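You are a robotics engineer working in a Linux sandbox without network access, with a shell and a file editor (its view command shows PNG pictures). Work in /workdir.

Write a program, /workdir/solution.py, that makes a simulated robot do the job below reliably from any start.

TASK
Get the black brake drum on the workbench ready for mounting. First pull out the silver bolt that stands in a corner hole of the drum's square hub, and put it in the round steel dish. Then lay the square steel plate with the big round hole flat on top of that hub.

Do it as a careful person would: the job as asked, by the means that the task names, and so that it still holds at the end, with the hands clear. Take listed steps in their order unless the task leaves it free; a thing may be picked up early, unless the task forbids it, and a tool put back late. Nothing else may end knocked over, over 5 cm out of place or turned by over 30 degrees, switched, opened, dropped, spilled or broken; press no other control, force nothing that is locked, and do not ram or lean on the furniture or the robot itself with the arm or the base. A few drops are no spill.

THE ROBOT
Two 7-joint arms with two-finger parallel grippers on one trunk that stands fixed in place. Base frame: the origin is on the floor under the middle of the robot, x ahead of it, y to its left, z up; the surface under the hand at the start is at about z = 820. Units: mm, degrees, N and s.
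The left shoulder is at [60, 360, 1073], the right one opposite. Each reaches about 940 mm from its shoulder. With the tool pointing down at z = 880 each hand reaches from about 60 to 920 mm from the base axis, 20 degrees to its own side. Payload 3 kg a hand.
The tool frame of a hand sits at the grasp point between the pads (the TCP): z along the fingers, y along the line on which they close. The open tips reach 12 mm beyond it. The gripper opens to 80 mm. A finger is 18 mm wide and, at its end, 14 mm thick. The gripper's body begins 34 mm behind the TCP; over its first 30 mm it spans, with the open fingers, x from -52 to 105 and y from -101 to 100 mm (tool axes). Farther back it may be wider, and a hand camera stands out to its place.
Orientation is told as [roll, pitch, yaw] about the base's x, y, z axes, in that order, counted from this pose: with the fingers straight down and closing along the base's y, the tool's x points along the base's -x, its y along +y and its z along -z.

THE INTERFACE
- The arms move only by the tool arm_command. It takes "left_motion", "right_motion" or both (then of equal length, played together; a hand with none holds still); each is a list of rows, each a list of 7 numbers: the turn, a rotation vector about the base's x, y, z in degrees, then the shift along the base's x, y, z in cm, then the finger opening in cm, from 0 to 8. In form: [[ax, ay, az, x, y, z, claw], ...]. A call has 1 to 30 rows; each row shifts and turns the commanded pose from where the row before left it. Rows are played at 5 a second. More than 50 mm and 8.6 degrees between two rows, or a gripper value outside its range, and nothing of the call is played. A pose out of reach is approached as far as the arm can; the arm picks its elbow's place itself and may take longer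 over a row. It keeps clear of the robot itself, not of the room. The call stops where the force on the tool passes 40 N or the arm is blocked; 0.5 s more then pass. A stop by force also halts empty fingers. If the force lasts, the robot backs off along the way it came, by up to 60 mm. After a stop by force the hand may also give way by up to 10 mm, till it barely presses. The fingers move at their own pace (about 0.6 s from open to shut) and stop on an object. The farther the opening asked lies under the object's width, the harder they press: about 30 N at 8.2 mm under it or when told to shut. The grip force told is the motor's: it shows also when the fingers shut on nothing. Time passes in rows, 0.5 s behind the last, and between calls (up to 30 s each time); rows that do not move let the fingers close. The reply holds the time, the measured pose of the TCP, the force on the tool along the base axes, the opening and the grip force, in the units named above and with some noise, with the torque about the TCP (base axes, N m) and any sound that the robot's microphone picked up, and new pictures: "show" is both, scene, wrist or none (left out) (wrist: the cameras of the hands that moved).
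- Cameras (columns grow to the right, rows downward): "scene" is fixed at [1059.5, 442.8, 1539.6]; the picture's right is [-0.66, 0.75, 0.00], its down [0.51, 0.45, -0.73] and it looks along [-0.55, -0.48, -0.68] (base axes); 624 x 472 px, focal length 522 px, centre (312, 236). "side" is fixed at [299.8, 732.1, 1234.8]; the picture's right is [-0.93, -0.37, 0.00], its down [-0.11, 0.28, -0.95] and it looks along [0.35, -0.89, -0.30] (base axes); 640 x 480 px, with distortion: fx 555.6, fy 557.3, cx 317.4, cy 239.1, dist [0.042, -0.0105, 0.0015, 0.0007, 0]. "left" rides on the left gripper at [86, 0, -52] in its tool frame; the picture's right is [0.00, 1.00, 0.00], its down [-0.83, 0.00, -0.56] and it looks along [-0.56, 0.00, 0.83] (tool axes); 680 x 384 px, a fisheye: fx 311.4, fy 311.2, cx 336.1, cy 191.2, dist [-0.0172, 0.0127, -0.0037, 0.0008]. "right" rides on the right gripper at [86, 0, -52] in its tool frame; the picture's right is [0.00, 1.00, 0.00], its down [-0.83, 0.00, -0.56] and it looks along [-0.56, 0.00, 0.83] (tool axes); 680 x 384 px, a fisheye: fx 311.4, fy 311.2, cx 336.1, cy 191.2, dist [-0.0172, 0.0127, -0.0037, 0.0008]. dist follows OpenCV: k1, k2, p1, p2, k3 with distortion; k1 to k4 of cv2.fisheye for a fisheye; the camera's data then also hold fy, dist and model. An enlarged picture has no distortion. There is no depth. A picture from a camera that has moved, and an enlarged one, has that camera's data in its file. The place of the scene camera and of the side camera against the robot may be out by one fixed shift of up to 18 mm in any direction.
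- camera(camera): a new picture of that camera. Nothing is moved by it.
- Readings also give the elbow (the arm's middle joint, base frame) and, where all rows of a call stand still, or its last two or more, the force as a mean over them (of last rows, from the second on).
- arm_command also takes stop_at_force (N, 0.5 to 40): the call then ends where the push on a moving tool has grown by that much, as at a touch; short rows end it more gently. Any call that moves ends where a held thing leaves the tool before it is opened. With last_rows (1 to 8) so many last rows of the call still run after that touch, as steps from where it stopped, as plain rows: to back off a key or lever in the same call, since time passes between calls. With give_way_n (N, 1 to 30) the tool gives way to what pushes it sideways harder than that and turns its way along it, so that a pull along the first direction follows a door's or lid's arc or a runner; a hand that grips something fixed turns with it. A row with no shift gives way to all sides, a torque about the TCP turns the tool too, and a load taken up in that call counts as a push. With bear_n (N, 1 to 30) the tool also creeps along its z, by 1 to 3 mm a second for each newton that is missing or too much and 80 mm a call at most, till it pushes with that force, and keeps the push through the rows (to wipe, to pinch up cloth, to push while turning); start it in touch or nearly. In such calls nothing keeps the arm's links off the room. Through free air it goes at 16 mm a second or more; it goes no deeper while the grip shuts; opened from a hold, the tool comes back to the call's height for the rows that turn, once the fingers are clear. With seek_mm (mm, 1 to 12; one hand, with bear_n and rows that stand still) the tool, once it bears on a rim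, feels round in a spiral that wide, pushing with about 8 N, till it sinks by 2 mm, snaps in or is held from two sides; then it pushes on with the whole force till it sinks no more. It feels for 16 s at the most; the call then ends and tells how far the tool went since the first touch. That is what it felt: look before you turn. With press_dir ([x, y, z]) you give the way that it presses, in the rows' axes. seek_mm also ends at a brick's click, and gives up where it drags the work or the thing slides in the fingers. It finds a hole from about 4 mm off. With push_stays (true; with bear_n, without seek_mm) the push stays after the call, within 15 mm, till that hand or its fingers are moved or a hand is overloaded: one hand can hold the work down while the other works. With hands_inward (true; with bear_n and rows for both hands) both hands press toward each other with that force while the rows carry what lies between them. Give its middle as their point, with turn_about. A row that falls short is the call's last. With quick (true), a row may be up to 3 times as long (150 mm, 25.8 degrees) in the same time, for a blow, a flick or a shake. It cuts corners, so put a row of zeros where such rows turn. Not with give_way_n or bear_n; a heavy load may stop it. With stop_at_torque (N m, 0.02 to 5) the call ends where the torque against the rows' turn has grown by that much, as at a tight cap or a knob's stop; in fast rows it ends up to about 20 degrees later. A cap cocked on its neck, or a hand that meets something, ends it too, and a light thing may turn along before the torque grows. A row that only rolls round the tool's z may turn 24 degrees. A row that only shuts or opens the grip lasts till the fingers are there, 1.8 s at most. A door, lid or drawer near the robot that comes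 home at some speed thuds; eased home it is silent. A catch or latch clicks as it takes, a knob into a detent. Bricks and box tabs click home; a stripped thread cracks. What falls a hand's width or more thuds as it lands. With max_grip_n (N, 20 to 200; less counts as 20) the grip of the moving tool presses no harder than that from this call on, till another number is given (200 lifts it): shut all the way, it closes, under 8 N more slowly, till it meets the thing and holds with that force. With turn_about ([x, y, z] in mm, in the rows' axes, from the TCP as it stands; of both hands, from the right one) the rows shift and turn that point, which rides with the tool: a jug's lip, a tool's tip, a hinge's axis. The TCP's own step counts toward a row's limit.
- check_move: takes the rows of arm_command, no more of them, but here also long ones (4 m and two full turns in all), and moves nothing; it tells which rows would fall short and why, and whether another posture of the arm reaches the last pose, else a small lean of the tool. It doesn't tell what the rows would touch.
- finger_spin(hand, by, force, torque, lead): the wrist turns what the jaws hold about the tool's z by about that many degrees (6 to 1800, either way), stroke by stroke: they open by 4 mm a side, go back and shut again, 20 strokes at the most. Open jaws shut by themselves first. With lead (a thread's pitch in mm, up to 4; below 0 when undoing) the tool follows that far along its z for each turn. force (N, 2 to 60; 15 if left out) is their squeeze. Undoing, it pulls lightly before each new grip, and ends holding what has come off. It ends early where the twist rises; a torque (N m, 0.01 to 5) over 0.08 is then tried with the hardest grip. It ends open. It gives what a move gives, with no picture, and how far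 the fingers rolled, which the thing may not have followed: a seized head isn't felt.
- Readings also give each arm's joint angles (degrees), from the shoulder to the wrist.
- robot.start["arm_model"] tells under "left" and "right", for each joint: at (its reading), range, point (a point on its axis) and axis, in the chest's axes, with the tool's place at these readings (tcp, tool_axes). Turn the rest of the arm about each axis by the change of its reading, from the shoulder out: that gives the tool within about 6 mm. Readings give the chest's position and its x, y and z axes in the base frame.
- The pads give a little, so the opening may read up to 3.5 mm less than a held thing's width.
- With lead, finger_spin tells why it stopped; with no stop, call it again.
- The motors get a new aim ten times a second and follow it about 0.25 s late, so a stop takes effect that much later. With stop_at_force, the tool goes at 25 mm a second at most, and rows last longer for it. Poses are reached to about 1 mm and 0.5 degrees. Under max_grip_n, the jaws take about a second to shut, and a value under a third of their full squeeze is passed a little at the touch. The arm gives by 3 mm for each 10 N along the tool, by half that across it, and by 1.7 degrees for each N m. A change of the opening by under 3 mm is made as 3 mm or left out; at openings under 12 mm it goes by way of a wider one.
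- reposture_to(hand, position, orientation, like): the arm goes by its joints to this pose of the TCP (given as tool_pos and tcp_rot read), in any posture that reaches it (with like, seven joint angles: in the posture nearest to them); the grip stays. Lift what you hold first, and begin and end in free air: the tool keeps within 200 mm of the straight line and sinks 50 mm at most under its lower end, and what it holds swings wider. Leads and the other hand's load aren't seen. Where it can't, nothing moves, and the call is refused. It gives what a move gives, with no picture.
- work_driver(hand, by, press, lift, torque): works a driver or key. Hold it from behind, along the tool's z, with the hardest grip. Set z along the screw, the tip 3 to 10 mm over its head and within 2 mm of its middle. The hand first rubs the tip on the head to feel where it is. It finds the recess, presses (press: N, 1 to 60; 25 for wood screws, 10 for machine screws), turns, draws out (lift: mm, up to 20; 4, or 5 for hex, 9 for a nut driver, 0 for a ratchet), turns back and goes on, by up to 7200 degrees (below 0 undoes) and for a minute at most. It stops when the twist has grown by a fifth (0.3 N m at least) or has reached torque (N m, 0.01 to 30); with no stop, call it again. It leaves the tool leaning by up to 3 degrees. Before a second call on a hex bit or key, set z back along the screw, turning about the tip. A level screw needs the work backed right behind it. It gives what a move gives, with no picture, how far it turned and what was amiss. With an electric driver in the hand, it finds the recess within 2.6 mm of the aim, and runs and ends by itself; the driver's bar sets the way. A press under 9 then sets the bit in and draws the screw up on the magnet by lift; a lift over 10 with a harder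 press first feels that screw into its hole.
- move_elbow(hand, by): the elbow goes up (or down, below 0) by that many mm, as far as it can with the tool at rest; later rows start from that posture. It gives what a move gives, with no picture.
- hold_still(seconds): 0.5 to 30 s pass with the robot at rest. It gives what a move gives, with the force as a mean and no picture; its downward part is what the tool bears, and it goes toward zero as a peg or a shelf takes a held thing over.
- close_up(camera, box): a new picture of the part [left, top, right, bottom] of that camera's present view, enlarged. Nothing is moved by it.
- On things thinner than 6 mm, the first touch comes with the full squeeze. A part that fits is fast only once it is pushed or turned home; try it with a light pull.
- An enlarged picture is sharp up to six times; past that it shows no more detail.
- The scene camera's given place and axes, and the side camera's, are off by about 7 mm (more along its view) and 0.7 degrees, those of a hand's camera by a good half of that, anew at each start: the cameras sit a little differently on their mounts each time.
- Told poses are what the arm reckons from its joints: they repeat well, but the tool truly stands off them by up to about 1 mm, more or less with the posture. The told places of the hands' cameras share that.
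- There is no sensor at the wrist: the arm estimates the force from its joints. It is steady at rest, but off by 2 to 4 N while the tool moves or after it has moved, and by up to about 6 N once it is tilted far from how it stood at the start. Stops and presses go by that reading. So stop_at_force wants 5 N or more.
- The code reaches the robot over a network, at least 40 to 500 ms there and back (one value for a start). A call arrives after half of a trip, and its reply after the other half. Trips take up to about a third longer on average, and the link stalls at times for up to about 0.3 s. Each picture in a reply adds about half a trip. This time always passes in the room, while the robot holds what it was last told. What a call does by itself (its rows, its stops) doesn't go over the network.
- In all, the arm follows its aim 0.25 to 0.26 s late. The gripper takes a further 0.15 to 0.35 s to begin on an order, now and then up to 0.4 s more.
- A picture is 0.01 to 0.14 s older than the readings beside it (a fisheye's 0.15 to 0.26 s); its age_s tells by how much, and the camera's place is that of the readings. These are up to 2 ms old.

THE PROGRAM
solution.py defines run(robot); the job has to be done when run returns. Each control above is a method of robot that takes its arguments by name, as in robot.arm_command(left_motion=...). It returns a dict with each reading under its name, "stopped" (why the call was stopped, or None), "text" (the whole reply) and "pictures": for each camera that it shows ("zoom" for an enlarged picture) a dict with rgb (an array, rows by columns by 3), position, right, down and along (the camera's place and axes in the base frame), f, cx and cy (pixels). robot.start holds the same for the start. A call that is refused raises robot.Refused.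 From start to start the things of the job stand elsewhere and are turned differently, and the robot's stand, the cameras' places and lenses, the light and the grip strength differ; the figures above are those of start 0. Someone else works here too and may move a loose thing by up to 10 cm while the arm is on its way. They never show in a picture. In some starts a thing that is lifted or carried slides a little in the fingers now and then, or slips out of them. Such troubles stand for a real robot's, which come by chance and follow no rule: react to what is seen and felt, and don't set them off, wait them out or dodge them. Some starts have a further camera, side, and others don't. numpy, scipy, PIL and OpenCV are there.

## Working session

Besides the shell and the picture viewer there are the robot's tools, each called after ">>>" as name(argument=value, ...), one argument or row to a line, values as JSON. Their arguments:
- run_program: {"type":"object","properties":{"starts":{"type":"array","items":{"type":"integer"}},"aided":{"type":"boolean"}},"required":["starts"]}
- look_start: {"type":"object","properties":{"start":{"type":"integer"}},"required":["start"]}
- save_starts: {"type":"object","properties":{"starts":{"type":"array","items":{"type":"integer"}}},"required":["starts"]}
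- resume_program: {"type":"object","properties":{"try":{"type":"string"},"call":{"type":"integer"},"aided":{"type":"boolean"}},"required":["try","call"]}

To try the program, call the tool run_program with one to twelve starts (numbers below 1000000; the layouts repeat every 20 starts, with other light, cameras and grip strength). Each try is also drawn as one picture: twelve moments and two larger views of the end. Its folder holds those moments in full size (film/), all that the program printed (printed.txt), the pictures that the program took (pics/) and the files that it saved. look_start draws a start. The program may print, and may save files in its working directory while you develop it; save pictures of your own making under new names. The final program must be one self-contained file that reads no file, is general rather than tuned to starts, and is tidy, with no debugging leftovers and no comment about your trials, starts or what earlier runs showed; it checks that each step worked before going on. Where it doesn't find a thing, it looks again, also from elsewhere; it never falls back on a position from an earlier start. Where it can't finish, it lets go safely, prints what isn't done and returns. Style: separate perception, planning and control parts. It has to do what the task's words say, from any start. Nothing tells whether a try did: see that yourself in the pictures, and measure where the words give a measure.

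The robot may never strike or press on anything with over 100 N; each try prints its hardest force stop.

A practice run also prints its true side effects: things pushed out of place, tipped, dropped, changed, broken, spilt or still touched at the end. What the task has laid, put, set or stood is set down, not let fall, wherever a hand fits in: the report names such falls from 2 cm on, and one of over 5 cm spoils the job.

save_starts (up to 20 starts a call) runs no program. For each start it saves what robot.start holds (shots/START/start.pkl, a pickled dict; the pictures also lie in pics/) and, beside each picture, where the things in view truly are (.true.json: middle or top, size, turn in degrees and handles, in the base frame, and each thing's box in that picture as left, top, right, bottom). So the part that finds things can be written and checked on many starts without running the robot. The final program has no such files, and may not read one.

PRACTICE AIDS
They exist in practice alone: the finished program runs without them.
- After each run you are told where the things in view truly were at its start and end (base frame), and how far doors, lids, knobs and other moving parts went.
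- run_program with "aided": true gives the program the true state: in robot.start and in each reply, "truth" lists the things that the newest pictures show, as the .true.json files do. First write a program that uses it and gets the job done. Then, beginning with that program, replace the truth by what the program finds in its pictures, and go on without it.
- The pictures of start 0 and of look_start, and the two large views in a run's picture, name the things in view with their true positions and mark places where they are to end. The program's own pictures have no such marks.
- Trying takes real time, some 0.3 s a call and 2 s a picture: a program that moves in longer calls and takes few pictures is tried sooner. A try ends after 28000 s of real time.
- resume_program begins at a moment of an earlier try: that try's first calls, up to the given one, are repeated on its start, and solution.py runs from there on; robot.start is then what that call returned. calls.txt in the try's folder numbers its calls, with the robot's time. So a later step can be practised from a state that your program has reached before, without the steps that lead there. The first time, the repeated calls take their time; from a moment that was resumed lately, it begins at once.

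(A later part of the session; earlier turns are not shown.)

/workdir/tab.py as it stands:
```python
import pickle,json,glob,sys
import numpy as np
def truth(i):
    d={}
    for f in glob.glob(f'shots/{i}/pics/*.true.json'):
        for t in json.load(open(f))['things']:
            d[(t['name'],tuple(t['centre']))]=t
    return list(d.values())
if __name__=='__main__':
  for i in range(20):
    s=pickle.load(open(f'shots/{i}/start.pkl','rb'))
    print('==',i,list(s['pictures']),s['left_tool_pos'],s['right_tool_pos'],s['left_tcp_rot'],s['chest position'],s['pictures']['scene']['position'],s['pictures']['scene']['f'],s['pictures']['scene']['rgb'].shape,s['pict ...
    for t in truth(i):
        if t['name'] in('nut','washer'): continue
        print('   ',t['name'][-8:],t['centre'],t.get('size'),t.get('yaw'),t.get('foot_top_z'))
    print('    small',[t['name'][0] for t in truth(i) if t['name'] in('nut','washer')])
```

```bash
cd /workdir && cat src/d_ctl.py src/e_job.py
```

```text
# ======================================================================================
# Control
# ======================================================================================

FAST, CARRY, SLOW, CREEP = 45.0, 26.0, 12.0, 2.0    # longest row, in mm
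ROW_TURN, ROW_LIMIT = 8.0, 28
TOUCH_FORCE, PULL_FORCE, SLIDE_FORCE = 6.0, 10.0, 20.0


def row_between(a, b, opening):
    spin = Rotation.from_matrix(b.axes @ a.axes.T).as_rotvec(degrees=True)
    return [float(value) for value in (*spin, *(b.pos - a.pos) / 10, opening / 10)]


def rows_through(poses, opening):
    return [row_between(a, b, opening) for a, b in zip(poses, poses[1:])]


class Arm:
    """Moves one arm. Rows count from the commanded pose, so that pose is tracked here as `aim`."""

    def __init__(self, robot, side):
        self.robot, self.side = robot, side
        self.reach, self.eye = Reach(side, robot.start), Eye()
        self.reading = robot.start
        self.aim = self.measured(0.0)
        self.opening = float(np.clip(round(self.width), 0, 80))
        self.holds = None           # the place of a held thing in the tool frame

    @property
    def pace(self):
        return CARRY if self.holds else FAST

    @property
    def axes(self):
        return turn("xyz", self.reading[self.side + "_tcp_rot"]) @ TOOL_DOWN

    @property
    def pos(self):
        return np.array(self.reading[self.side + "_tool_pos"], float)

    def to_base(self, points):
        return self.pos + np.asarray(points) @ self.axes.T

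    @property
    def width(self):
        return float(self.reading[self.side + "_width"])

    @property
    def force(self):
        return np.array(self.reading[self.side + "_wrist_force"], float)

    def measured(self, about_yaw):
        """The pose that the readings tell, with the winding nearest to that yaw."""
        _, tilt, yaw = self.reading[self.side + "_tcp_rot"]
        return Pose(self.pos, about_yaw + wrap(yaw - about_yaw), tilt)

    def can_pass(self, waypoints):
        """Asks the robot whether the tool can go through the waypoints from where it is."""
        poses = [self.aim]
        for goal in waypoints:
            start = poses[-1]
            count = int(abs(goal.yaw - start.yaw) / 60) + 1
            poses += [start.towards(goal, (k + 1) / count) for k in range(count)]
        try:
            reply = self.robot.check_move(**{self.side + "_motion": rows_through(poses, self.opening)})
        except self.robot.Refused:
            return False
        return "would fall short" not in reply["text"]

    def play(self, poses, **options):
        """Plays one call through the poses, and tells why it was stopped, if it was."""
        rows = rows_through([self.aim, *poses], self.opening)
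        self.reading = self.robot.arm_command(**{self.side + "_motion": rows}, **options)
        stopped = self.reading["stopped"]
        if stopped:
            yaw = self.reading[self.side + "_tcp_rot"][2]
            near = min([self.aim, *poses], key=lambda pose: np.linalg.norm(pose.pos - self.pos) + abs(wrap(pose.yaw - yaw)))
            self.aim = self.measured(near.yaw)
        else:
            self.aim = poses[-1]
        return stopped

    def move(self, waypoints, pace=FAST):
        """Goes through the waypoints, easing in and out of each leg."""
        for goal in waypoints:
            start = self.aim
            angle = np.hypot(goal.yaw - start.yaw, goal.tilt - start.tilt)
            length = 1.5 * max(np.linalg.norm(goal.pos - start.pos) / pace, angle / min(ROW_TURN, pace / 4))
            calls = int(np.ceil(length / ROW_LIMIT)) if length > 0.05 else 0
            for call in range(calls):
                time = np.linspace(0, 1, int(np.ceil(length / calls)) + 1)[1:]
                stopped = self.play([start.towards(goal, (call + s) / calls) for s in time * time * (3 - 2 * time)])
                if stopped:
                    raise Trouble(f"the {self.side} arm was stopped ({stopped})")
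            miss = np.linalg.norm(self.pos - goal.pos)
            if miss > 8:
                self.aim = self.measured(goal.yaw)
                raise Trouble(f"the {self.side} arm fell short by {miss:.0f} mm")

    def settle(self, goal, tolerance=1.0):
        """Goes to a pose nearby, and trims away what the arm misses it by."""
        self.move([goal], SLOW)
        for _ in range(2):
            miss = goal.pos - self.pos
            if np.linalg.norm(miss) < tolerance:
                break
            self.play([self.aim.shifted(0.7 * miss)])

    def feel(self, goal, force=TOUCH_FORCE, pace=CREEP):
        """Goes gently toward a pose, and tells whether it met something on the way. A stop counts once it repeats."""
        last_stop = None
        while True:
            start = self.aim
            count = int(np.ceil(max(np.linalg.norm(goal.pos - start.pos) / pace, abs(goal.yaw - start.yaw) / 5, 1)))
            steps = [start.towards(goal, (k + 1) / count) for k in range(count)]
            if self.play(steps[:ROW_LIMIT], stop_at_force=force):
                if last_stop is not None and np.linalg.norm(self.pos - last_stop) < 1.5:
                    return True
                last_stop = self.pos
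            elif count <= ROW_LIMIT:
                return False

    def grip(self, opening):
        self.opening = opening
        self.play([self.aim])

    def picture(self):
        return self.robot.camera(camera=self.side)["pictures"][self.side]

    def view(self):
        return self.eye.view(self.picture())


# ======================================================================================
# The job
# ======================================================================================

ATTEMPTS = 8


class Job:
    def __init__(self, robot):
        self.robot = robot
        self.arms = [Arm(robot, side) for side in SIDES]
        self.world = World()
        self.ruled_out = []         # (part, place) where a close look did not show that part

    # ---- getting about ----

    def go(self, arm, goals, then=lambda goal: [], pace=FAST, load=()):
        """Goes to the first of the goals that the arm can reach, and can go on from as `then` tells; returns it."""
        for goal in goals[:12]:
            waypoints = route(arm.reach, self.world, arm.aim, goal, load)
            if arm.can_pass(waypoints + then(goal)):
                arm.move(waypoints, pace)
                return goal
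        raise Trouble(f"the {arm.side} arm has no way to where it is needed")

    def hover(self, arm, goals, then=lambda goal: [], **how):
        """Goes to over the first of the goals that the arm can reach; returns that goal."""
        def onward(above):
            return [above.raised(-HOVER), *then(above.raised(-HOVER))]

        return self.go(arm, [goal.raised(HOVER) for goal in goals], onward, **how).raised(-HOVER)

    def park(self, *arms):
        for arm in arms:
            if span(arm.aim.pos, arm.reach.rest().pos) > 10:
                self.go(arm, [arm.reach.rest()])

    def engage(self, arm):
        self.park(*(other for other in self.arms if other is not arm))

    # ---- looking ----

    def fixed_view(self, camera):
        return View.of(self.robot.camera(camera=camera)["pictures"][camera])

    def overviews(self):
        """Views of the whole bench: from the fixed cameras first, then from the hands."""
        self.park(*self.arms)
        for camera in ("scene", "side"):
            if camera in self.robot.start["pictures"]:
                yield self.fixed_view(camera)
        for arm in self.arms:
            self.engage(arm)
            for pose in arm.reach.lookouts():
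                self.go(arm, [pose])
                yield arm.view()

    def seek(self, *parts):
        """Finds roughly those of the parts whose place is not known."""
        missing = [part for part in parts if getattr(self.world, part.name) is None]
        views = self.overviews()
        while missing:
            view = next(views, None)
            if view is None:
                self.ruled_out.clear()
                raise Trouble(f"the {missing[0].name} is nowhere to be seen")
            for part in list(missing):
                avoided = [place for other, place in self.ruled_out if other is part]
                avoided += [self.world.drum] if self.world.drum is not None else []
                for place in rough_places(view, part, BENCH_Z):
                    if all(span(place.pos, other.pos) > 60 for other in avoided):
                        setattr(self.world, part.name, place)
                        missing.remove(part)
                        break

    def sight(self, arm, part):
        """Finds a part in a new picture from where the hand is. Returns that view, and how far the part has moved."""
        known = getattr(self.world, part.name)
        picture = arm.picture()
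        place = arm.eye.find(picture, part, known.pos, 130)
        if place is None:
            return None, np.inf
        place = nudged(place, np.array([0, 0, 0, 0, 0, 180])) if abs(wrap(place.yaw - known.yaw)) > 90 else place
        setattr(self.world, part.name, place)
        return arm.eye.view(picture), span(place.pos, known.pos) + abs(wrap(place.yaw - known.yaw))

    def examine(self, arm, part, windings, **framing):
        """Looks at a part from several sides, following it if it is not where it was; returns the views."""
        views = []
        for winding in (*windings, windings[0], -windings[0] + 30):
            known = getattr(self.world, part.name)
            self.go(arm, look_poses(arm.reach, self.world, known.above(part.top), winding, **framing), pace=arm.pace)
            view, shift = self.sight(arm, part)
            views = [*views, view] if shift < 25 else [view] if shift < 60 else []
            if len(views) == len(windings):
                return views
        if views:
            return views
        self.ruled_out.append((part, known))
        setattr(self.world, part.name, None)
        raise Trouble(f"the {part.name} is not where it was thought to be")

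    def confirm(self, arm, part):
        """Updates the place of a part from where the hand hovers; returns its small shift."""
        known = getattr(self.world, part.name)
        if self.sight(arm, part)[1] > 10:
            raise Trouble(f"the {part.name} has moved")
        return getattr(self.world, part.name).pos - known.pos

    # ---- the bolt ----

    def bolt_arm(self):
        def cost(arm):
            return max(span(arm.reach.shoulder, self.world.drum.pos) + 30, span(arm.reach.shoulder, self.world.dish.pos))

        return next((arm for arm in self.arms if arm.holds), None) or min(self.arms, key=cost)

    def move_bolt(self):
        self.seek(DRUM, DISH)
        arm = self.bolt_arm()
        self.engage(arm)
        if not arm.holds:
            arm.grip(80)
            views = self.examine(arm, DRUM, (55, -55))
            filled = np.flatnonzero(~np.any([open_holes(view, self.world.drum) for view in views], axis=0))
            if len(filled) != 1:
                raise Trouble(f"{len(filled)} holes of the hub look filled")
            self.pull_bolt(arm, CORNER_HOLES[filled[0]])
        self.lay_bolt(arm)

    def pull_bolt(self, arm, hole):
        head = self.world.drum.to_base((*hole, BOLT_TOP))
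        arm.grip(0)
        grasp = self.hover(arm, ranked(bolt_grasps(arm.reach, self.world, head)),
                           lambda grasp: [grasp.raised(THREAD_START).swung(head, UNSCREW).raised(HOVER)])
        self.confirm(arm, DRUM)
        shift = self.world.drum.to_base((*hole, BOLT_TOP)) - head
        head, grasp = head + shift, grasp.shifted(shift)

        touch = touch_pose(grasp, head)
        arm.move([touch.raised(25)], SLOW)
        touched = arm.feel(touch.raised(-6))
        standing = arm.pos[2] - touch.pos[2]
        if not touched or not has_stayed(arm.view(), DRUM.outline, self.world.drum):
            raise Trouble("the bolt's head was not felt where it was seen")
        arm.move([grasp.raised(standing + BOLT_HEAD + 3)], SLOW)
        arm.grip(BOLT_OPENING)
        if arm.feel(grasp.raised(standing)):
            raise Trouble("the fingers met something beside the bolt")
        arm.settle(grasp.raised(standing))
        arm.grip(0)
        if not 11 < arm.width < 18.5:
            raise Trouble(f"the fingers shut to {arm.width:.0f} mm, not on the bolt's head")
        bolt = Place(head + (standing - BOLT_LENGTH) * UP).seen_from(arm)

        self.unscrew(arm, grasp, head)
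        arm.holds = bolt
        arm.move([arm.aim.at_height(grasp.pos[2] + HOVER)], SLOW)
        if arm.width < 8:
            raise Trouble("the bolt has slipped out")

    def unscrew(self, arm, grasp, head):
        """Draws the bolt out with a light pull, turning it anticlockwise where its thread catches."""
        def stage(lift, twist):
            return grasp.raised(lift).swung(head, twist)

        caught = arm.feel(stage(THREAD_START + 6, UNSCREW * 2 / 3), PULL_FORCE, 1.0)
        while caught and arm.aim.yaw < grasp.yaw + UNSCREW - 1:
            twist = min(arm.aim.yaw - grasp.yaw + 20, UNSCREW)
            arm.move([stage(arm.aim.pos[2] - grasp.pos[2], twist)], SLOW)
            caught = arm.feel(stage(THREAD_START + 6, twist), PULL_FORCE, 1.0)
        if caught or arm.feel(arm.aim.at_height(grasp.pos[2] + 28), PULL_FORCE):
            raise Trouble("the bolt is still caught in its hole")

    def lay_bolt(self, arm):
        view, = self.examine(arm, DISH, (0,), height=135, angle=18)
        before = dish_chart(view, self.world.dish)
        laying = self.hover(arm, bolt_layings(arm.reach, self.world, arm.holds, before), pace=CARRY)
        laying = laying.shifted(self.confirm(arm, DISH))
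        arm.feel(laying.raised(-3))
        if arm.pos[2] > laying.pos[2] + 12 or not has_stayed(arm.view(), DISH.outline, self.world.dish):
            raise Trouble("the bolt did not get down into the dish")
        if arm.width < 8:
            raise Trouble("the bolt has slipped out")
        arm.holds = None
        arm.grip(BOLT_RELEASE)
        arm.move([laying.raised(HOVER)], SLOW)
        arm.grip(80)
        view, = self.examine(arm, DISH, (0,), height=135, angle=18)
        after = dish_chart(view, self.world.dish)
        area = np.sum(after.taken & (before.distances > 2)) * after.step ** 2
        print("new area", area)
        if area < 120:
            raise Trouble("the bolt does not show in the dish")

    # ---- the plate ----

    def chart_bench(self):
        """Charts the bare bench from the scene camera, set right by the plate, whose place a hand has measured."""
        view = self.fixed_view("scene")
        for place in rough_places(view, PLATE, BENCH_Z):
            if span(place.pos, self.world.plate.pos) < 70:
                chart = bench_chart(view, place)
                self.world.bench = Chart(chart.grid + self.world.plate.pos - place.pos, chart.taken)
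                return

    def move_plate(self):
        for _ in range(3):
            self.seek(DRUM, PLATE)
            if self.transfer_plate():
                return self.check_plate()
        raise Trouble("the plate could not be brought within reach of the hub")

    def transfer_plate(self):
        """Carries the plate onto the hub and returns True, or else to a spot from which that can be done."""
        self.park(*self.arms)
        self.chart_bench()
        reaches = [arm.reach for arm in self.arms]
        plans = transfers(reaches, self.world)
        if not plans:
            raise Trouble("neither arm can take the plate")
        first = plans[0]
        arm = self.arms[reaches.index(first.reach)]
        arm.grip(80)
        if first.kind == "mount":
            views = self.examine(arm, DRUM, (55, -55))
            if not np.any([open_holes(view, self.world.drum) for view in views], axis=0).all():
                raise Trouble("the hub is not bare")
        self.examine(arm, PLATE, (0,) if first.kind == "mount" else (55, -55))
        plans = transfers([arm.reach], self.world, False) if first.kind == "mount" else transfers(reaches, self.world)
        plan = self.enter_plate(arm, [plan for plan in plans if plan.reach is arm.reach and (plan.kind == "mount") == (first.kind == "mount")])
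        print(plan.kind, arm.side, round(plan.grasp.tilt))
        if plan.kind == "slide":
            self.slide_plate(arm, plan)
        else:
            self.lift_plate(arm, plan)
            (self.lay_plate_on_hub if plan.kind == "mount" else self.set_plate_down)(arm, plan.laying)
        self.plate_arm = arm
        return plan.kind == "mount"

    def enter_plate(self, arm, plans):
        """Puts the shut fingers into the plate's hole, down to the bench, by the first plan that the arm can
        carry out. Returns that plan, set right by what was seen and felt."""
        arm.grip(0)
        for plan in plans[:15]:
            grasp, laying = plan.grasp, plan.laying
            there = route(arm.reach, self.world, arm.aim, grasp.raised(HOVER))
            onward = [] if plan.kind == "slide" else route(arm.reach, self.world, there[-1], laying.raised(OVER_BOSS))
            if arm.can_pass([*there, grasp, *onward, laying]):
                break
        else:
            raise Trouble(f"the {arm.side} arm has no way to move the plate")
        arm.move(there)
        grasp = grasp.shifted(self.confirm(arm, PLATE))
        arm.move([grasp.raised(25)], SLOW)
        lift = PLATE_THICK - spread_depth(grasp.tilt)
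        touched = arm.feel(grasp.raised(-lift - 8))
        plate = sight_held_plate(arm.view(), self.world.plate)
        if not touched or plate is None or arm.pos[2] > grasp.pos[2] + 4:
            raise Trouble("the fingers did not get into the plate's hole")
        grasp = grasp.shifted((plate.pos - self.world.plate.pos) * (1, 1, 0)).at_height(arm.pos[2] - 0.6 + lift)
        self.world.plate = plate.laid_at(BENCH_Z)
        return replace(plan, grasp=grasp)

    def slide_plate(self, arm, plan):
        z = arm.pos[2] + 2
        arm.move([arm.aim.at_height(z)], SLOW)
        stuck = arm.feel(plan.laying.at_height(z), SLIDE_FORCE, 5.0)
        self.world.plate = replace(self.world.plate, pos=self.world.plate.seen_from(plan.grasp).carried_by(arm).laid_at(BENCH_Z).pos)
        arm.move([arm.aim.towards(plan.grasp.at_height(z), 4 / max(4, span(arm.pos, plan.grasp.pos))), arm.aim.raised(HOVER)], SLOW)
        if stuck:
            raise Trouble("the plate met something on the bench")

    def lift_plate(self, arm, plan):
        self.pick_up = plan.grasp
        arm.settle(plan.grasp)
        arm.grip(SPREAD)
        if arm.width > SPREAD - 6:
            raise Trouble("the fingers found no hold in the plate's hole")
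        arm.holds = self.world.plate.seen_from(arm)
        arm.move([plan.grasp.raised(HOVER)], SLOW)
        self.check_hold(arm, arm.view())

    def check_hold(self, arm, view):
        plate = sight_held_plate(view, arm.holds.carried_by(arm))
        if plate is None or arm.width > SPREAD - 6:
            raise Trouble("the plate is not seen in the hand")
        arm.holds = plate.seen_from(arm)
        return plate

    def lay_plate_on_hub(self, arm, planned):
        def over_boss():
            return min(hub_layings(arm.reach, self.world, arm.holds, arm.aim),
                       key=lambda option: abs(option[1].yaw - planned.yaw))[1]

        rim = DRUM.rough_outline
        self.go(arm, [over_boss().raised(OVER_BOSS)], pace=CARRY, load=[arm.holds.to_base(PLATE_HULL)])
        view = arm.view()
        plate = self.check_hold(arm, view)
        if not has_stayed(view.without(plate.to_base(PLATE_HULL)), rim, self.world.drum):
            raise Trouble("the drum has moved")
        laying = over_boss()
        arm.settle(laying.raised(6))
        touched = arm.feel(arm.aim.raised(-20), 8.0)
        print("tips over boss", touched, arm.pos[2] - arm.aim.tip_drop - self.world.drum.above(BOSS_TOP)[2], "sunk", laying.pos[2] - arm.pos[2])
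        if not touched or not has_stayed(arm.view().without(arm.holds.carried_by(arm).to_base(PLATE_HULL)), rim, self.world.drum):
            raise Trouble("the plate did not come down on the boss")
        self.let_plate_go(arm)

    def set_plate_down(self, arm, laying):
        self.hover(arm, [laying], pace=CARRY, load=[arm.holds.to_base(PLATE_HULL)])
        arm.move([laying.raised(20)], SLOW)
        if not arm.feel(laying.raised(-8), 8.0) or arm.pos[2] > laying.pos[2] + 6:
            raise Trouble("the plate did not come down on the bench")
        self.world.plate = arm.holds.carried_by(arm).laid_at(BENCH_Z)
        self.let_plate_go(arm)

    def let_plate_go(self, arm):
        arm.holds = None
        arm.grip(0)
        arm.move([arm.aim.raised(HOVER)], SLOW)

    def check_plate(self):
        arm = self.plate_arm
        seat = self.world.drum.above(HUB_TOP)
        arm.grip(80)
        self.go(arm, look_poses(arm.reach, self.world, seat))
        plate, _ = locate(arm.view(), PLATE.outline, seat, 30, (0, 6, 12), lean=5.0)
        print("plate on hub", round(plate.score, 2), (plate.pos - seat).round(1), round(plate.lean, 1), round(wrap(plate.yaw - self.world.drum.yaw, 180), 1))
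        if plate.score < SURE or plate.lean > 2.5 or span(plate.pos, seat) > 4 or abs(plate.pos[2] - seat[2]) > 4:
            raise GiveUp("the plate does not lie flat on the hub")

    # ---- the whole ----

    def back_off(self):
        for arm in self.arms:
            if arm.holds and not 8 < arm.width < SPREAD - 6:
                arm.holds = None
                raise GiveUp("lost")
            if not arm.holds and 5 < arm.width < 22:
                arm.grip(BOLT_OPENING)
            if arm.pos[2] < BENCH_Z + 220:
                arm.move([arm.aim.raised(HOVER)], SLOW)

    def persist(self, step):
        for _ in range(ATTEMPTS):
            try:
                return step()
            except Trouble as trouble:
                print(f"Trying again: {trouble}.")
                self.back_off()
        raise GiveUp("too many attempts")

    def run(self):
        try:
            self.seek(DRUM, DISH, PLATE)
            self.persist(self.move_bolt)
            self.persist(self.move_plate)
        except GiveUp as reason:
            print("Not done:", reason)
        self.park(*self.arms)


class GiveUp(Exception):
    pass


def run(robot):
    Job(robot).run()
```

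```bash
cd /workdir && cat src/x_dev.py lg.py t7.py; ls runs; ls
```

```text
import pickle, traceback, builtins
_real_run = run
class _Proxy:
    def __init__(s, robot): s._r, s.log, s.Refused, s.start = robot, [], robot.Refused, robot.start; s.t=0; s.add('start', {}, robot.start)
    def add(s, name, kw, r):
        r = dict(r); s.t = r.get('time', s.t)
        r['pictures'] = {c: {**p, 'rgb': cv2.imencode('.png', p['rgb'])[1]} for c, p in r.get('pictures', {}).items()}
        s.log.append((name, kw, r))
    def __getattr__(s, name):
        f = getattr(s._r, name)
        def call(**kw):
            try: r = f(**kw)
            except s.Refused as e: s.log.append((name, kw, 'REFUSED %s' % e)); builtins.print('REFUSED', name, e); raise
            s.add(name, kw, r); return r
        return call
def run(robot):
    global print
    p = _Proxy(robot)
    print = lambda *a: builtins.print('[%d %.0fs]' % (len(p.log) - 1, p.t), *a)
    try: _real_run(p)
    except Exception: builtins.print(traceback.format_exc()[-900:])
    finally: print('end'); pickle.dump(p.log, open('log.pkl', 'wb'))
import pickle,sys,glob,cv2,numpy as np
def load(run):
    L=pickle.load(open(glob.glob(f'runs/*{run}/log.pkl')[-1],'rb')); return L
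def pic(r,c=None):
    p=dict(r['pictures'][c] if c else list(r['pictures'].values())[0]); p['rgb']=cv2.imdecode(p['rgb'],1); return p
def tr(r,key):
    T=r.get('truth') or []; T=T['things'] if isinstance(T,dict) else T
    t=[t for t in T if key in t['name']]; return (t[0]['centre'],t[0]['yaw'],t[0]['tilt']) if t else None
def show(L,a,b):
    for i,(n,kw,r) in list(enumerate(L))[a:b]:
        if isinstance(r,str): print(i,n,r[:150]); continue
        if n=='camera': print(i,'CAM',kw['camera'],*[f'{k}={tr(r,k)}'.replace('.0','').replace(' ','') for k in('silver','plate','drum') if tr(r,k)]); continue
        if n=='check_move': print(i,'check','SHORT' if 'would fall short' in r['text'] else 'ok'); continue
        s=[k[:-7] for k in kw if k.endswith('_motion')]
        if not s: print(i,n); continue
        s=s[0]; print(i,'%.0fs'%r['time'],s[0],len(kw[s+'_motion']),'F%s'%kw.get('stop_at_force',''),np.round(r[s+'_tool_pos'],1).tolist(),np.round(r[s+'_tcp_rot']).astype(int).tolist(),'f',np.round(r[s+'_wrist_force']).astype(int).tolist(),'w',r[s+'_width'],(r['stopped'] or '')[:110])
if __name__=='__main__':
    L=load(sys.argv[1]); a,b=(int(x) for x in sys.argv[2:4]); show(L,a,b)
    if len(sys.argv)>4:
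        from mont import mont
        I=[i for i in range(a,min(b,len(L))) if L[i][0]=='camera'][-int(sys.argv[4]):]
        mont([pic(L[i][2])['rgb'][...,::-1] for i in I],2 if len(I)<5 else 3,'v/m.png',0.8,I)
import pickle,sys,time,glob
exec(''.join(open('src/'+f).read() for f in ('a_head.py','b1_see.py','b2_fit.py','c_plan.py','d_ctl.py','e_job.py')))
from tab import truth
class R:
    def __init__(s,i): s.start=pickle.load(open(f'shots/{i}/start.pkl','rb'))
    def camera(s,camera): return s.start
def job_of(i):
    T=truth(i); j=Job(R(i))
    for k in('drum','dish','plate'):
        t=[t for t in T if k in t['name']][0]; setattr(j.world,k,Place(np.array([*t['centre'][:2],820.]),turn('z',t['yaw'])))
    return j
if __name__=='__main__':
  for i in map(int,sys.argv[1:]):
    j=job_of(i); t0=time.time(); a=j.bolt_arm(); head=j.world.drum.to_base((32,-36,BOLT_TOP)); G=sorted(bolt_grasps(a.reach,j.world,head),key=lambda o:o[0])
    print(i,'bolt',a.side,len(G),'%.1f'%G[0][0],'wind %.0f tilt %.0f'%(G[0][1].yaw-a.reach.direction(head),G[0][1].tilt),end=' | ')
    for k in range(3):
        j.chart_bench(); P=transfers([a.reach for a in j.arms],j.world)
        if not P: print('NONE',end=''); break
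        p=P[0]; a=j.arms[p.reach.side=='right']; g,l,hub=p.grasp,p.laying,p.kind=='mount'; print(a.side,'hub' if hub else p.kind+' %s room %.0f'%(l.pos[:2].round(),j.world.bench.room(l.pos[None])[0]),'w %.0f>%.0f tilt %.0f'%(g.yaw-a.reach.direction(g.pos),l.yaw-a.reach.direction(l.pos),g.tilt),'crowd %.1f'%a.reach.crowding(g,j.world),len(P),end=' | ')
        if hub: break
        j.world.plate=j.world.plate.seen_from(g).carried_by(l)
    print('%.1fs'%(time.time()-t0))
002_start0
003_start0
004_start0
005_start0
006_start0
006_start8
007_start1
007_start11
007_start15
007_start18
007_start3
007_start6
007_start7
007_start8
008_start6
009_start1
009_start10
009_start11
009_start18
009_start2
009_start6
012_start0
012_start1
012_start3
012_start8
__pycache__
build.sh
ds.py
geo.py
lg.py
mont.py
pics
runs
shots
solution.py
src
start0
t1.py
t2.py
t3.py
t4.py
t5.py
t6.py
t7.py
t8.py
tab.py
v
x1.py
x2.py
xlib.py
```

>>> run_program(
  starts=[4,5,8,9,12,13,14,15,16,17,18,19],
  aided=true,
)

```text
start 4: the program ran to its end; ended at 217 s after 112 calls; force stops 0; side effects: none; picture: runs/013_start4/film.png
truly, at the start (base frame, mm): silver flange bolt middle [710.0, -152.0, 939.0], turned -50.0 degrees; steel parts dish middle [394.0, -18.0, 841.0], turned 133.0 degrees; steel setting plate middle [897.0, 306.0, 825.0], turned -118.0 degrees; right brake drum middle [718.0, -104.0, 888.0], turned -50.0 degrees; crumpled paper ball middle [706.0, -426.0, 846.0], turned -135.0 degrees; nut middle [425.0, -25.0, 838.0], turned 138.0 degrees; washer middle [389.0, -57.0, 835.0], turned 128.0 degrees; nut middle [384.0, -25.0, 838.0], turned -162.0 degrees; nut middle [401.0, 14.0, 838.0], turned 168.0 degrees; washer middle [355.0, -10.0,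 835.0], turned 128.0 degrees
truly, at the end (base frame, mm): silver flange bolt middle [409.0, -3.0, 842.0], turned -67.0 degrees; steel parts dish middle [394.0, -18.0, 841.0], turned 133.0 degrees; steel setting plate middle [718.0, -105.0, 947.0], turned -50.0 degrees; right brake drum middle [718.0, -104.0, 888.0], turned -50.0 degrees
[43 79s] new area 812.75
[63 120s] slide left 18
[91 177s] mount left -8
[103 203s] tips over boss True 0.37688552680594967 sunk 2.8242051570830426
[110 210s] plate on hub 1.0 [-0.8 -0.2  0.6] 0.2 -0.0
[112 217s] end

start 5: the program ran to its end; ended at 0 s after 0 calls; force stops 0; side effects: none; picture: runs/013_start5/film.png
truly, at the start (base frame, mm): silver flange bolt middle [711.0, -111.0, 939.0], turned -138.0 degrees; steel parts dish middle [532.0, 21.0, 841.0], turned 123.0 degrees; steel setting plate middle [842.0, 377.0, 825.0], turned 160.0 degrees; right brake drum middle [759.0, -116.0, 888.0], turned -137.0 degrees; washer middle [520.0, -17.0, 835.0], turned 118.0 degrees; nut middle [544.0, 51.0, 838.0], turned 158.0 degrees; washer middle [495.0, 35.0, 835.0], turned 118.0 degrees; nut middle [521.0, 16.0, 838.0], turned -172.0 degrees; nut middle [561.0, 9.0, 838.0], turned 128.0 degrees
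truly, at the end (base frame, mm): silver flange bolt middle [711.0, -111.0, 939.0], turned -138.0 degrees; steel parts dish middle [532.0, 21.0, 841.0], turned 123.0 degrees; steel setting plate middle [842.0, 377.0, 825.0], turned 160.0 degrees; right brake drum middle [759.0, -116.0, 888.0], turned -137.0 degrees; washer middle [520.0, -17.0, 835.0], turned 118.0 degrees; nut middle [544.0, 51.0, 838.0], turned 158.0 degrees; washer middle [495.0, 35.0, 835.0], turned 118.0 degrees; nut middle [521.0, 16.0, 838.0], turned -172.0 degrees; nut middle [561.0, 9.0, 838.0], turned 128.0 degrees
ne 1343, in run
    try: _real_run(p)
         ~~~~~~~~~^^^
  File "solution.py", line 1321, in run
    Job(robot).run()
    ~~~~~~~~~~~~~~^^
  File "solution.py", line 1308, in run
    self.seek(DRUM, DISH, PLATE)
    ~~~~~~~~~^^^^^^^^^^^^^^^^^^^
  File "solution.py", line 1015, in seek
    view = next(views, None)
  File "solution.py", line 1000, in overviews
    self.park(*self.arms)
    ~~~~~~~~~^^^^^^^^^^^^
  File "solution.py", line 988, in park
    self.go(arm, [arm.reach.rest()])
    ~~~~~~~^^^^^^^^^^^^^^^^^^^^^^^^^
  File "solution.py", line 972, in go
    waypoints = route(arm.reach, self.world, arm.aim, goal, load)
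  File "solution.py", line 813, in route
    waypoints = lifted([start, *vias, goal])
  File "solution.py", line 809, in lifted
    return [*high, goal]
             ^^^^
UnboundLocalError: cannot access local variable 'high' where it is not associated with a value

[0 0s] end

start 8: the program ran to its end; ended at 66 s after 43 calls; force stops 1, the hardest at 40 N; side effects: none; picture: runs/013_start8/film.png
truly, at the start (base frame, mm): silver flange bolt middle [794.0, -101.0, 939.0], turned -46.0 degrees; steel parts dish middle [482.0, -92.0, 841.0], turned 175.0 degrees; steel setting plate middle [928.0, 474.0, 825.0], turned -143.0 degrees; right brake drum middle [798.0, -52.0, 888.0], turned -45.0 degrees; washer middle [505.0, -124.0, 835.0], turned 170.0 degrees; nut middle [510.0, -76.0, 838.0], turned -180.0 degrees; nut middle [480.0, -104.0, 838.0], turned -120.0 degrees; washer middle [448.0, -112.0, 835.0], turned 170.0 degrees; nut middle [467.0, -64.0, 838.0], turned -150.0 degrees; crumpled paper ball middle [706.0, -426.0, 846.0], turned -135.0 degrees
truly, at the end (base frame, mm): silver flange bolt middle [507.0, -101.0, 842.0], turned -34.0 degrees; steel parts dish middle [482.0, -92.0, 841.0], turned 175.0 degrees; steel setting plate middle [928.0, 474.0, 825.0], turned -143.0 degrees; right brake drum middle [798.0, -52.0, 888.0], turned -45.0 degrees; nut middle [510.0, -76.0, 838.0], turned -180.0 degrees; nut middle [480.0, -104.0, 838.0], turned -120.0 degrees; nut middle [467.0, -64.0, 838.0], turned -150.0 degrees; washer middle [505.0, -127.0, 835.0], turned 171.0 degrees; washer middle [448.0, -112.0, 835.0], turned 170.0 degrees; crumpled paper ball middle [706.0, -426.0, 846.0], turned -135.0 degrees
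Traceback (most recent call last):
  File "solution.py", line 1343, in run
    try: _real_run(p)
         ~~~~~~~~~^^^
  File "solution.py", line 1321, in run
    Job(robot).run()
    ~~~~~~~~~~~~~~^^
  File "solution.py", line 1309, in run
    self.persist(self.move_bolt)
    ~~~~~~~~~~~~^^^^^^^^^^^^^^^^
  File "solution.py", line 1300, in persist
    return step()
  File "solution.py", line 1081, in move_bolt
    self.lay_bolt(arm)
    ~~~~~~~~~~~~~^^^^^
  File "solution.py", line 1143, in lay_bolt
    area = np.sum(after.taken & (before.distances > 2)) * after.step ** 2
                  ~~~~~~~~~~~~^~~~~~~~~~~~~~~~~~~~~~~~
ValueError: operands could not be broadcast together with shapes (280,280) (281,280) 

[43 66s] end

start 9: the program ran to its end; ended at 140 s after 86 calls; force stops 2, the hardest at 40 N; side effects: none; picture: runs/013_start9/film.png
truly, at the start (base frame, mm): silver flange bolt middle [662.0, -101.0, 939.0], turned -152.0 degrees; steel parts dish middle [357.0, -103.0, 841.0], turned -92.0 degrees; steel setting plate middle [336.0, 136.0, 825.0], turned 94.0 degrees; right brake drum middle [708.0, -118.0, 888.0], turned -152.0 degrees; sponge middle [560.0, 180.0, 836.0]; yellow flange bolt middle [612.0, 315.0, 840.0], turned 21.0 degrees; yellow flange bolt middle [600.0, 350.0, 840.0], turned -16.0 degrees; crumpled paper ball middle [801.0, -352.0, 846.0], turned -90.0 degrees; yellow flange bolt middle [612.0, 385.0, 840.0], turned -53.0 degrees; washer middle [388.0, -79.0, 835.0], turned -97.0 degrees; yellow flange bolt middle [600.0, 420.0, 840.0], turned -90.0 degrees; nut middle [340.0, -76.0, 838.0], turned -87.0 degrees; nut middle [369.0, -104.0, 838.0], turned -27.0 degrees; washer middle [379.0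, -136.0, 835.0], turned -97.0 degrees
truly, at the end (base frame, mm): silver flange bolt middle [310.0, -110.0, 842.0], turned -60.0 degrees; steel parts dish middle [357.0, -103.0, 841.0], turned -92.0 degrees; steel setting plate middle [707.0, -119.0, 947.0], turned 21.0 degrees; right brake drum middle [708.0, -118.0, 888.0], turned -152.0 degrees
[43 69s] new area 766.75
[65 104s] mount right 0
[77 127s] tips over boss True 0.39999999999997726 sunk 3.161277754362004
[84 135s] plate on hub 0.97 [-1.4 -0.6  0.8] 0.1 -7.0
[86 140s] end

start 12: the program ran to its end; ended at 69 s after 44 calls; force stops 0; side effects: none; picture: runs/013_start12/film.png
truly, at the start (base frame, mm): silver flange bolt middle [697.0, -85.0, 939.0], turned -166.0 degrees; steel parts dish middle [451.0, -344.0, 841.0], turned 99.0 degrees; steel setting plate middle [559.0, 365.0, 825.0], turned 43.0 degrees; right brake drum middle [738.0, -113.0, 888.0], turned -166.0 degrees; sponge middle [710.0, 230.0, 836.0]; nut middle [475.0, -322.0, 838.0], turned 134.0 degrees; yellow flange bolt middle [762.0, 365.0, 840.0], turned 21.0 degrees; nut middle [473.0, -368.0, 838.0], turned 104.0 degrees; nut middle [439.0, -345.0, 838.0], turned 164.0 degrees; yellow flange bolt middle [750.0, 400.0, 840.0], turned -16.0 degrees; washer middle [423.0, -316.0, 835.0], turned 94.0 degrees; washer middle [425.0, -374.0, 835.0], turned 94.0 degrees; yellow flange bolt middle [762.0, 435.0, 840.0], turned -53.0 degrees; yellow flange bolt middle [750.0, 470.0, 840.0], turned -90.0 degrees
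truly, at the end (base frame, mm): silver flange bolt middle [477.0, -342.0, 842.0], turned -132.0 degrees; steel parts dish middle [451.0, -344.0, 841.0], turned 99.0 degrees; steel setting plate middle [559.0, 365.0, 825.0], turned 43.0 degrees; right brake drum middle [738.0, -113.0, 888.0], turned -166.0 degrees; nut middle [475.0, -322.0, 838.0], turned 134.0 degrees; nut middle [473.0, -368.0, 838.0], turned 104.0 degrees; nut middle [439.0, -345.0, 838.0], turned 164.0 degrees; washer middle [423.0, -316.0, 835.0], turned 94.0 degrees; washer middle [425.0, -374.0, 835.0], turned 94.0 degrees
Traceback (most recent call last):
  File "solution.py", line 1343, in run
    try: _real_run(p)
         ~~~~~~~~~^^^
  File "solution.py", line 1321, in run
    Job(robot).run()
    ~~~~~~~~~~~~~~^^
  File "solution.py", line 1309, in run
    self.persist(self.move_bolt)
    ~~~~~~~~~~~~^^^^^^^^^^^^^^^^
  File "solution.py", line 1300, in persist
    return step()
  File "solution.py", line 1081, in move_bolt
    self.lay_bolt(arm)
    ~~~~~~~~~~~~~^^^^^
  File "solution.py", line 1143, in lay_bolt
    area = np.sum(after.taken & (before.distances > 2)) * after.step ** 2
                  ~~~~~~~~~~~~^~~~~~~~~~~~~~~~~~~~~~~~
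ValueError: operands could not be broadcast together with shapes (281,280) (280,280) 

[44 69s] end

start 13: the program ran to its end; ended at 0 s after 0 calls; force stops 0; side effects: none; picture: runs/013_start13/film.png
truly, at the start (base frame, mm): silver flange bolt middle [555.0, 7.0, 939.0], turned -123.0 degrees; steel parts dish middle [567.0, -311.0, 841.0], turned 35.0 degrees; steel setting plate middle [758.0, 256.0, 825.0], turned 90.0 degrees; right brake drum middle [604.0, 14.0, 888.0], turned -123.0 degrees; washer middle [580.0, -274.0, 835.0], turned 30.0 degrees; nut middle [561.0, -301.0, 838.0], turned 100.0 degrees; nut middle [597.0, -323.0, 838.0], turned 70.0 degrees; washer middle [529.0, -301.0, 835.0], turned 30.0 degrees; nut middle [555.0, -341.0, 838.0], turned 40.0 degrees; crumpled paper ball middle [706.0, -497.0, 846.0], turned -135.0 degrees
truly, at the end (base frame, mm): silver flange bolt middle [555.0, 7.0, 939.0], turned -123.0 degrees; steel parts dish middle [567.0, -311.0, 841.0], turned 35.0 degrees; steel setting plate middle [758.0, 256.0, 825.0], turned 90.0 degrees; right brake drum middle [604.0, 14.0, 888.0], turned -123.0 degrees; washer middle [580.0, -274.0, 835.0], turned 30.0 degrees; nut middle [561.0, -301.0, 838.0], turned 100.0 degrees; nut middle [597.0, -323.0, 838.0], turned 70.0 degrees; washer middle [529.0, -301.0, 835.0], turned 30.0 degrees; nut middle [555.0, -341.0, 838.0], turned 40.0 degrees; crumpled paper ball middle [706.0, -497.0, 846.0], turned -135.0 degrees
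ne 1343, in run
    try: _real_run(p)
         ~~~~~~~~~^^^
  File "solution.py", line 1321, in run
    Job(robot).run()
    ~~~~~~~~~~~~~~^^
  File "solution.py", line 1308, in run
    self.seek(DRUM, DISH, PLATE)
    ~~~~~~~~~^^^^^^^^^^^^^^^^^^^
  File "solution.py", line 1015, in seek
    view = next(views, None)
  File "solution.py", line 1000, in overviews
    self.park(*self.arms)
    ~~~~~~~~~^^^^^^^^^^^^
  File "solution.py", line 988, in park
    self.go(arm, [arm.reach.rest()])
    ~~~~~~~^^^^^^^^^^^^^^^^^^^^^^^^^
  File "solution.py", line 972, in go
    waypoints = route(arm.reach, self.world, arm.aim, goal, load)
  File "solution.py", line 813, in route
    waypoints = lifted([start, *vias, goal])
  File "solution.py", line 809, in lifted
    return [*high, goal]
             ^^^^
UnboundLocalError: cannot access local variable 'high' where it is not associated with a value

[0 0s] end

start 14: the program ran to its end; ended at 4 s after 2 calls; force stops 0; side effects: none; picture: runs/013_start14/film.png
truly, at the start (base frame, mm): silver flange bolt middle [654.0, -207.0, 939.0], turned -43.0 degrees; steel parts dish middle [414.0, 1.0, 841.0], turned 123.0 degrees; steel setting plate middle [868.0, 416.0, 825.0], turned 122.0 degrees; right brake drum middle [655.0, -158.0, 888.0], turned -43.0 degrees; sponge middle [877.0, 85.0, 836.0]; nut middle [426.0, 30.0, 838.0], turned 158.0 degrees; nut middle [443.0, -12.0, 838.0], turned 128.0 degrees
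truly, at the end (base frame, mm): silver flange bolt middle [654.0, -207.0, 939.0], turned -43.0 degrees; steel parts dish middle [414.0, 1.0, 841.0], turned 123.0 degrees; steel setting plate middle [868.0, 416.0, 825.0], turned 122.0 degrees; right brake drum middle [655.0, -158.0, 888.0], turned -43.0 degrees
ne 1343, in run
    try: _real_run(p)
         ~~~~~~~~~^^^
  File "solution.py", line 1321, in run
    Job(robot).run()
    ~~~~~~~~~~~~~~^^
  File "solution.py", line 1308, in run
    self.seek(DRUM, DISH, PLATE)
    ~~~~~~~~~^^^^^^^^^^^^^^^^^^^
  File "solution.py", line 1015, in seek
    view = next(views, None)
  File "solution.py", line 1000, in overviews
    self.park(*self.arms)
    ~~~~~~~~~^^^^^^^^^^^^
  File "solution.py", line 988, in park
    self.go(arm, [arm.reach.rest()])
    ~~~~~~~^^^^^^^^^^^^^^^^^^^^^^^^^
  File "solution.py", line 972, in go
    waypoints = route(arm.reach, self.world, arm.aim, goal, load)
  File "solution.py", line 813, in route
    waypoints = lifted([start, *vias, goal])
  File "solution.py", line 809, in lifted
    return [*high, goal]
             ^^^^
UnboundLocalError: cannot access local variable 'high' where it is not associated with a value

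[2 4s] end

start 15: the program ran to its end; ended at 53 s after 29 calls; force stops 0; side effects: none; picture: runs/013_start15/film.png
truly, at the start (base frame, mm): silver flange bolt middle [741.0, -143.0, 939.0], turned -131.0 degrees; steel parts dish middle [401.0, -35.0, 841.0], turned 2.0 degrees; steel setting plate middle [918.0, 337.0, 825.0], turned -152.0 degrees; right brake drum middle [791.0, -143.0, 888.0], turned -131.0 degrees; nut middle [420.0, -61.0, 838.0], turned 37.0 degrees; nut middle [375.0, -53.0, 838.0], turned 7.0 degrees; nut middle [402.0, -23.0, 838.0], turned 67.0 degrees; washer middle [432.0, -10.0, 835.0], turned -3.0 degrees; washer middle [374.0, -5.0, 835.0], turned -3.0 degrees; crumpled paper ball middle [671.0, -461.0, 846.0], turned -135.0 degrees
truly, at the end (base frame, mm): silver flange bolt middle [752.0, -131.0, 950.0], turned -63.0 degrees; steel parts dish middle [401.0, -35.0, 841.0], turned 2.0 degrees; steel setting plate middle [918.0, 337.0, 825.0], turned -152.0 degrees; right brake drum middle [791.0, -143.0, 888.0], turned -131.0 degrees
[27 48s] Trying again: the right arm was stopped (stopped in row 4 (right hand): the held thing left the tool; the commanded pose is now the measured one).
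[27 48s] Not done: lost
[29 53s] end

start 16: the program ran to its end; ended at 152 s after 89 calls; force stops 1, the hardest at 40 N; side effects: none; picture: runs/013_start16/film.png
truly, at the start (base frame, mm): silver flange bolt middle [651.0, -97.0, 939.0], turned -124.0 degrees; steel parts dish middle [591.0, -362.0, 841.0], turned -111.0 degrees; steel setting plate middle [818.0, 323.0, 825.0], turned -132.0 degrees; right brake drum middle [699.0, -91.0, 888.0], turned -124.0 degrees; nut middle [584.0, -331.0, 838.0], turned -106.0 degrees; nut middle [560.0, -369.0, 838.0], turned -76.0 degrees; nut middle [602.0, -367.0, 838.0], turned -46.0 degrees; washer middle [629.0, -349.0, 835.0], turned -116.0 degrees; washer middle [601.0, -400.0, 835.0], turned -116.0 degrees
truly, at the end (base frame, mm): silver flange bolt middle [577.0, -350.0, 842.0], turned 62.0 degrees; steel parts dish middle [591.0, -362.0, 841.0], turned -111.0 degrees; steel setting plate middle [700.0, -90.0, 947.0], turned -125.0 degrees; right brake drum middle [699.0, -91.0, 888.0], turned -124.0 degrees
[45 80s] new area 703.75
[67 116s] mount left -8
[80 140s] tips over boss True -0.010414237566010343 sunk 1.8863988401604956
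[87 146s] plate on hub 0.99 [ 0.5  0.8 -0.8] 0.3 -0.6
[89 152s] end

start 17: the program ran to its end; ended at 47 s after 30 calls; force stops 1, the hardest at 40 N; side effects: none; picture: runs/013_start17/film.png
truly, at the start (base frame, mm): silver flange bolt middle [526.0, 434.0, 939.0], turned 99.0 degrees; steel parts dish middle [444.0, 72.0, 841.0], turned -44.0 degrees; steel setting plate middle [333.0, 736.0, 825.0], turned -166.0 degrees; right brake drum middle [495.0, 396.0, 888.0], turned 99.0 degrees; washer middle [483.0, 66.0, 835.0], turned -49.0 degrees; sponge middle [560.0, 630.0, 836.0]; nut middle [453.0, 80.0, 838.0], turned 21.0 degrees; nut middle [438.0, 40.0, 838.0], turned -9.0 degrees; washer middle [447.0, 111.0, 835.0], turned -49.0 degrees; nut middle [413.0, 78.0, 838.0], turned -39.0 degrees; crumpled paper ball middle [801.0, 98.0, 846.0], turned -90.0 degrees; yellow flange bolt middle [612.0, 765.0, 840.0], turned 21.0 degrees
truly, at the end (base frame, mm): silver flange bolt middle [512.0, 437.0, 950.0], turned 110.0 degrees; steel parts dish middle [444.0, 72.0, 841.0], turned -44.0 degrees; steel setting plate middle [333.0, 736.0, 825.0], turned -166.0 degrees; right brake drum middle [495.0, 396.0, 888.0], turned 99.0 degrees
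[28 43s] Trying again: the left arm was stopped (stopped in row 4 (left hand): the held thing left the tool; the commanded pose is now the measured one).
[28 43s] Not done: lost
[30 47s] end

start 18: the program ran to its end; ended at 0 s after 0 calls; force stops 0; side effects: none; picture: runs/013_start18/film.png
truly, at the start (base frame, mm): silver flange bolt middle [810.0, -191.0, 939.0], turned 163.0 degrees; steel parts dish middle [489.0, 60.0, 841.0], turned 29.0 degrees; steel setting plate middle [835.0, 247.0, 825.0], turned 113.0 degrees; right brake drum middle [830.0, -236.0, 888.0], turned 163.0 degrees; washer middle [506.0, 96.0, 835.0], turned 24.0 degrees; nut middle [484.0, 71.0, 838.0], turned 94.0 degrees; washer middle [452.0, 75.0, 835.0], turned 24.0 degrees; nut middle [517.0, 45.0, 838.0], turned 64.0 degrees; crumpled paper ball middle [671.0, -461.0, 846.0], turned -135.0 degrees; nut middle [474.0, 32.0, 838.0], turned 34.0 degrees
truly, at the end (base frame, mm): silver flange bolt middle [810.0, -191.0, 939.0], turned 163.0 degrees; steel parts dish middle [489.0, 60.0, 841.0], turned 29.0 degrees; steel setting plate middle [835.0, 247.0, 825.0], turned 113.0 degrees; right brake drum middle [830.0, -236.0, 888.0], turned 163.0 degrees; washer middle [506.0, 96.0, 835.0], turned 24.0 degrees; nut middle [484.0, 71.0, 838.0], turned 94.0 degrees; washer middle [452.0, 75.0, 835.0], turned 24.0 degrees; nut middle [517.0, 45.0, 838.0], turned 64.0 degrees; crumpled paper ball middle [671.0, -461.0, 846.0], turned -135.0 degrees; nut middle [474.0, 32.0, 838.0], turned 34.0 degrees
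ne 1343, in run
    try: _real_run(p)
         ~~~~~~~~~^^^
  File "solution.py", line 1321, in run
    Job(robot).run()
    ~~~~~~~~~~~~~~^^
  File "solution.py", line 1308, in run
    self.seek(DRUM, DISH, PLATE)
    ~~~~~~~~~^^^^^^^^^^^^^^^^^^^
  File "solution.py", line 1015, in seek
    view = next(views, None)
  File "solution.py", line 1000, in overviews
    self.park(*self.arms)
    ~~~~~~~~~^^^^^^^^^^^^
  File "solution.py", line 988, in park
    self.go(arm, [arm.reach.rest()])
    ~~~~~~~^^^^^^^^^^^^^^^^^^^^^^^^^
  File "solution.py", line 972, in go
    waypoints = route(arm.reach, self.world, arm.aim, goal, load)
  File "solution.py", line 813, in route
    waypoints = lifted([start, *vias, goal])
  File "solution.py", line 809, in lifted
    return [*high, goal]
             ^^^^
UnboundLocalError: cannot access local variable 'high' where it is not associated with a value

[0 0s] end

start 19: the program ran to its end; ended at 210 s after 116 calls; force stops 0; side effects: none; picture: runs/013_start19/film.png
truly, at the start (base frame, mm): silver flange bolt middle [672.0, -53.0, 939.0], turned -135.0 degrees; steel parts dish middle [429.0, -114.0, 841.0], turned 108.0 degrees; steel setting plate middle [929.0, 341.0, 825.0], turned -153.0 degrees; right brake drum middle [721.0, -56.0, 888.0], turned -135.0 degrees; nut middle [454.0, -134.0, 838.0], turned 113.0 degrees; nut middle [449.0, -89.0, 838.0], turned 143.0 degrees; nut middle [418.0, -116.0, 838.0], turned 173.0 degrees; washer middle [408.0, -147.0, 835.0], turned 103.0 degrees; crumpled paper ball middle [671.0, -461.0, 846.0], turned -135.0 degrees
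truly, at the end (base frame, mm): silver flange bolt middle [474.0, -121.0, 842.0], turned -7.0 degrees; steel parts dish middle [429.0, -114.0, 841.0], turned 108.0 degrees; steel setting plate middle [721.0, -57.0, 947.0], turned -136.0 degrees; right brake drum middle [721.0, -56.0, 888.0], turned -135.0 degrees
[45 78s] new area 811.5
[65 116s] slide left 24
[93 170s] mount left -8
[107 196s] tips over boss True -0.22311447319407307 sunk 2.692580910292918
[114 204s] plate on hub 0.99 [-0.7  0.  -0. ] 0.3 -1.0
[116 210s] end
```

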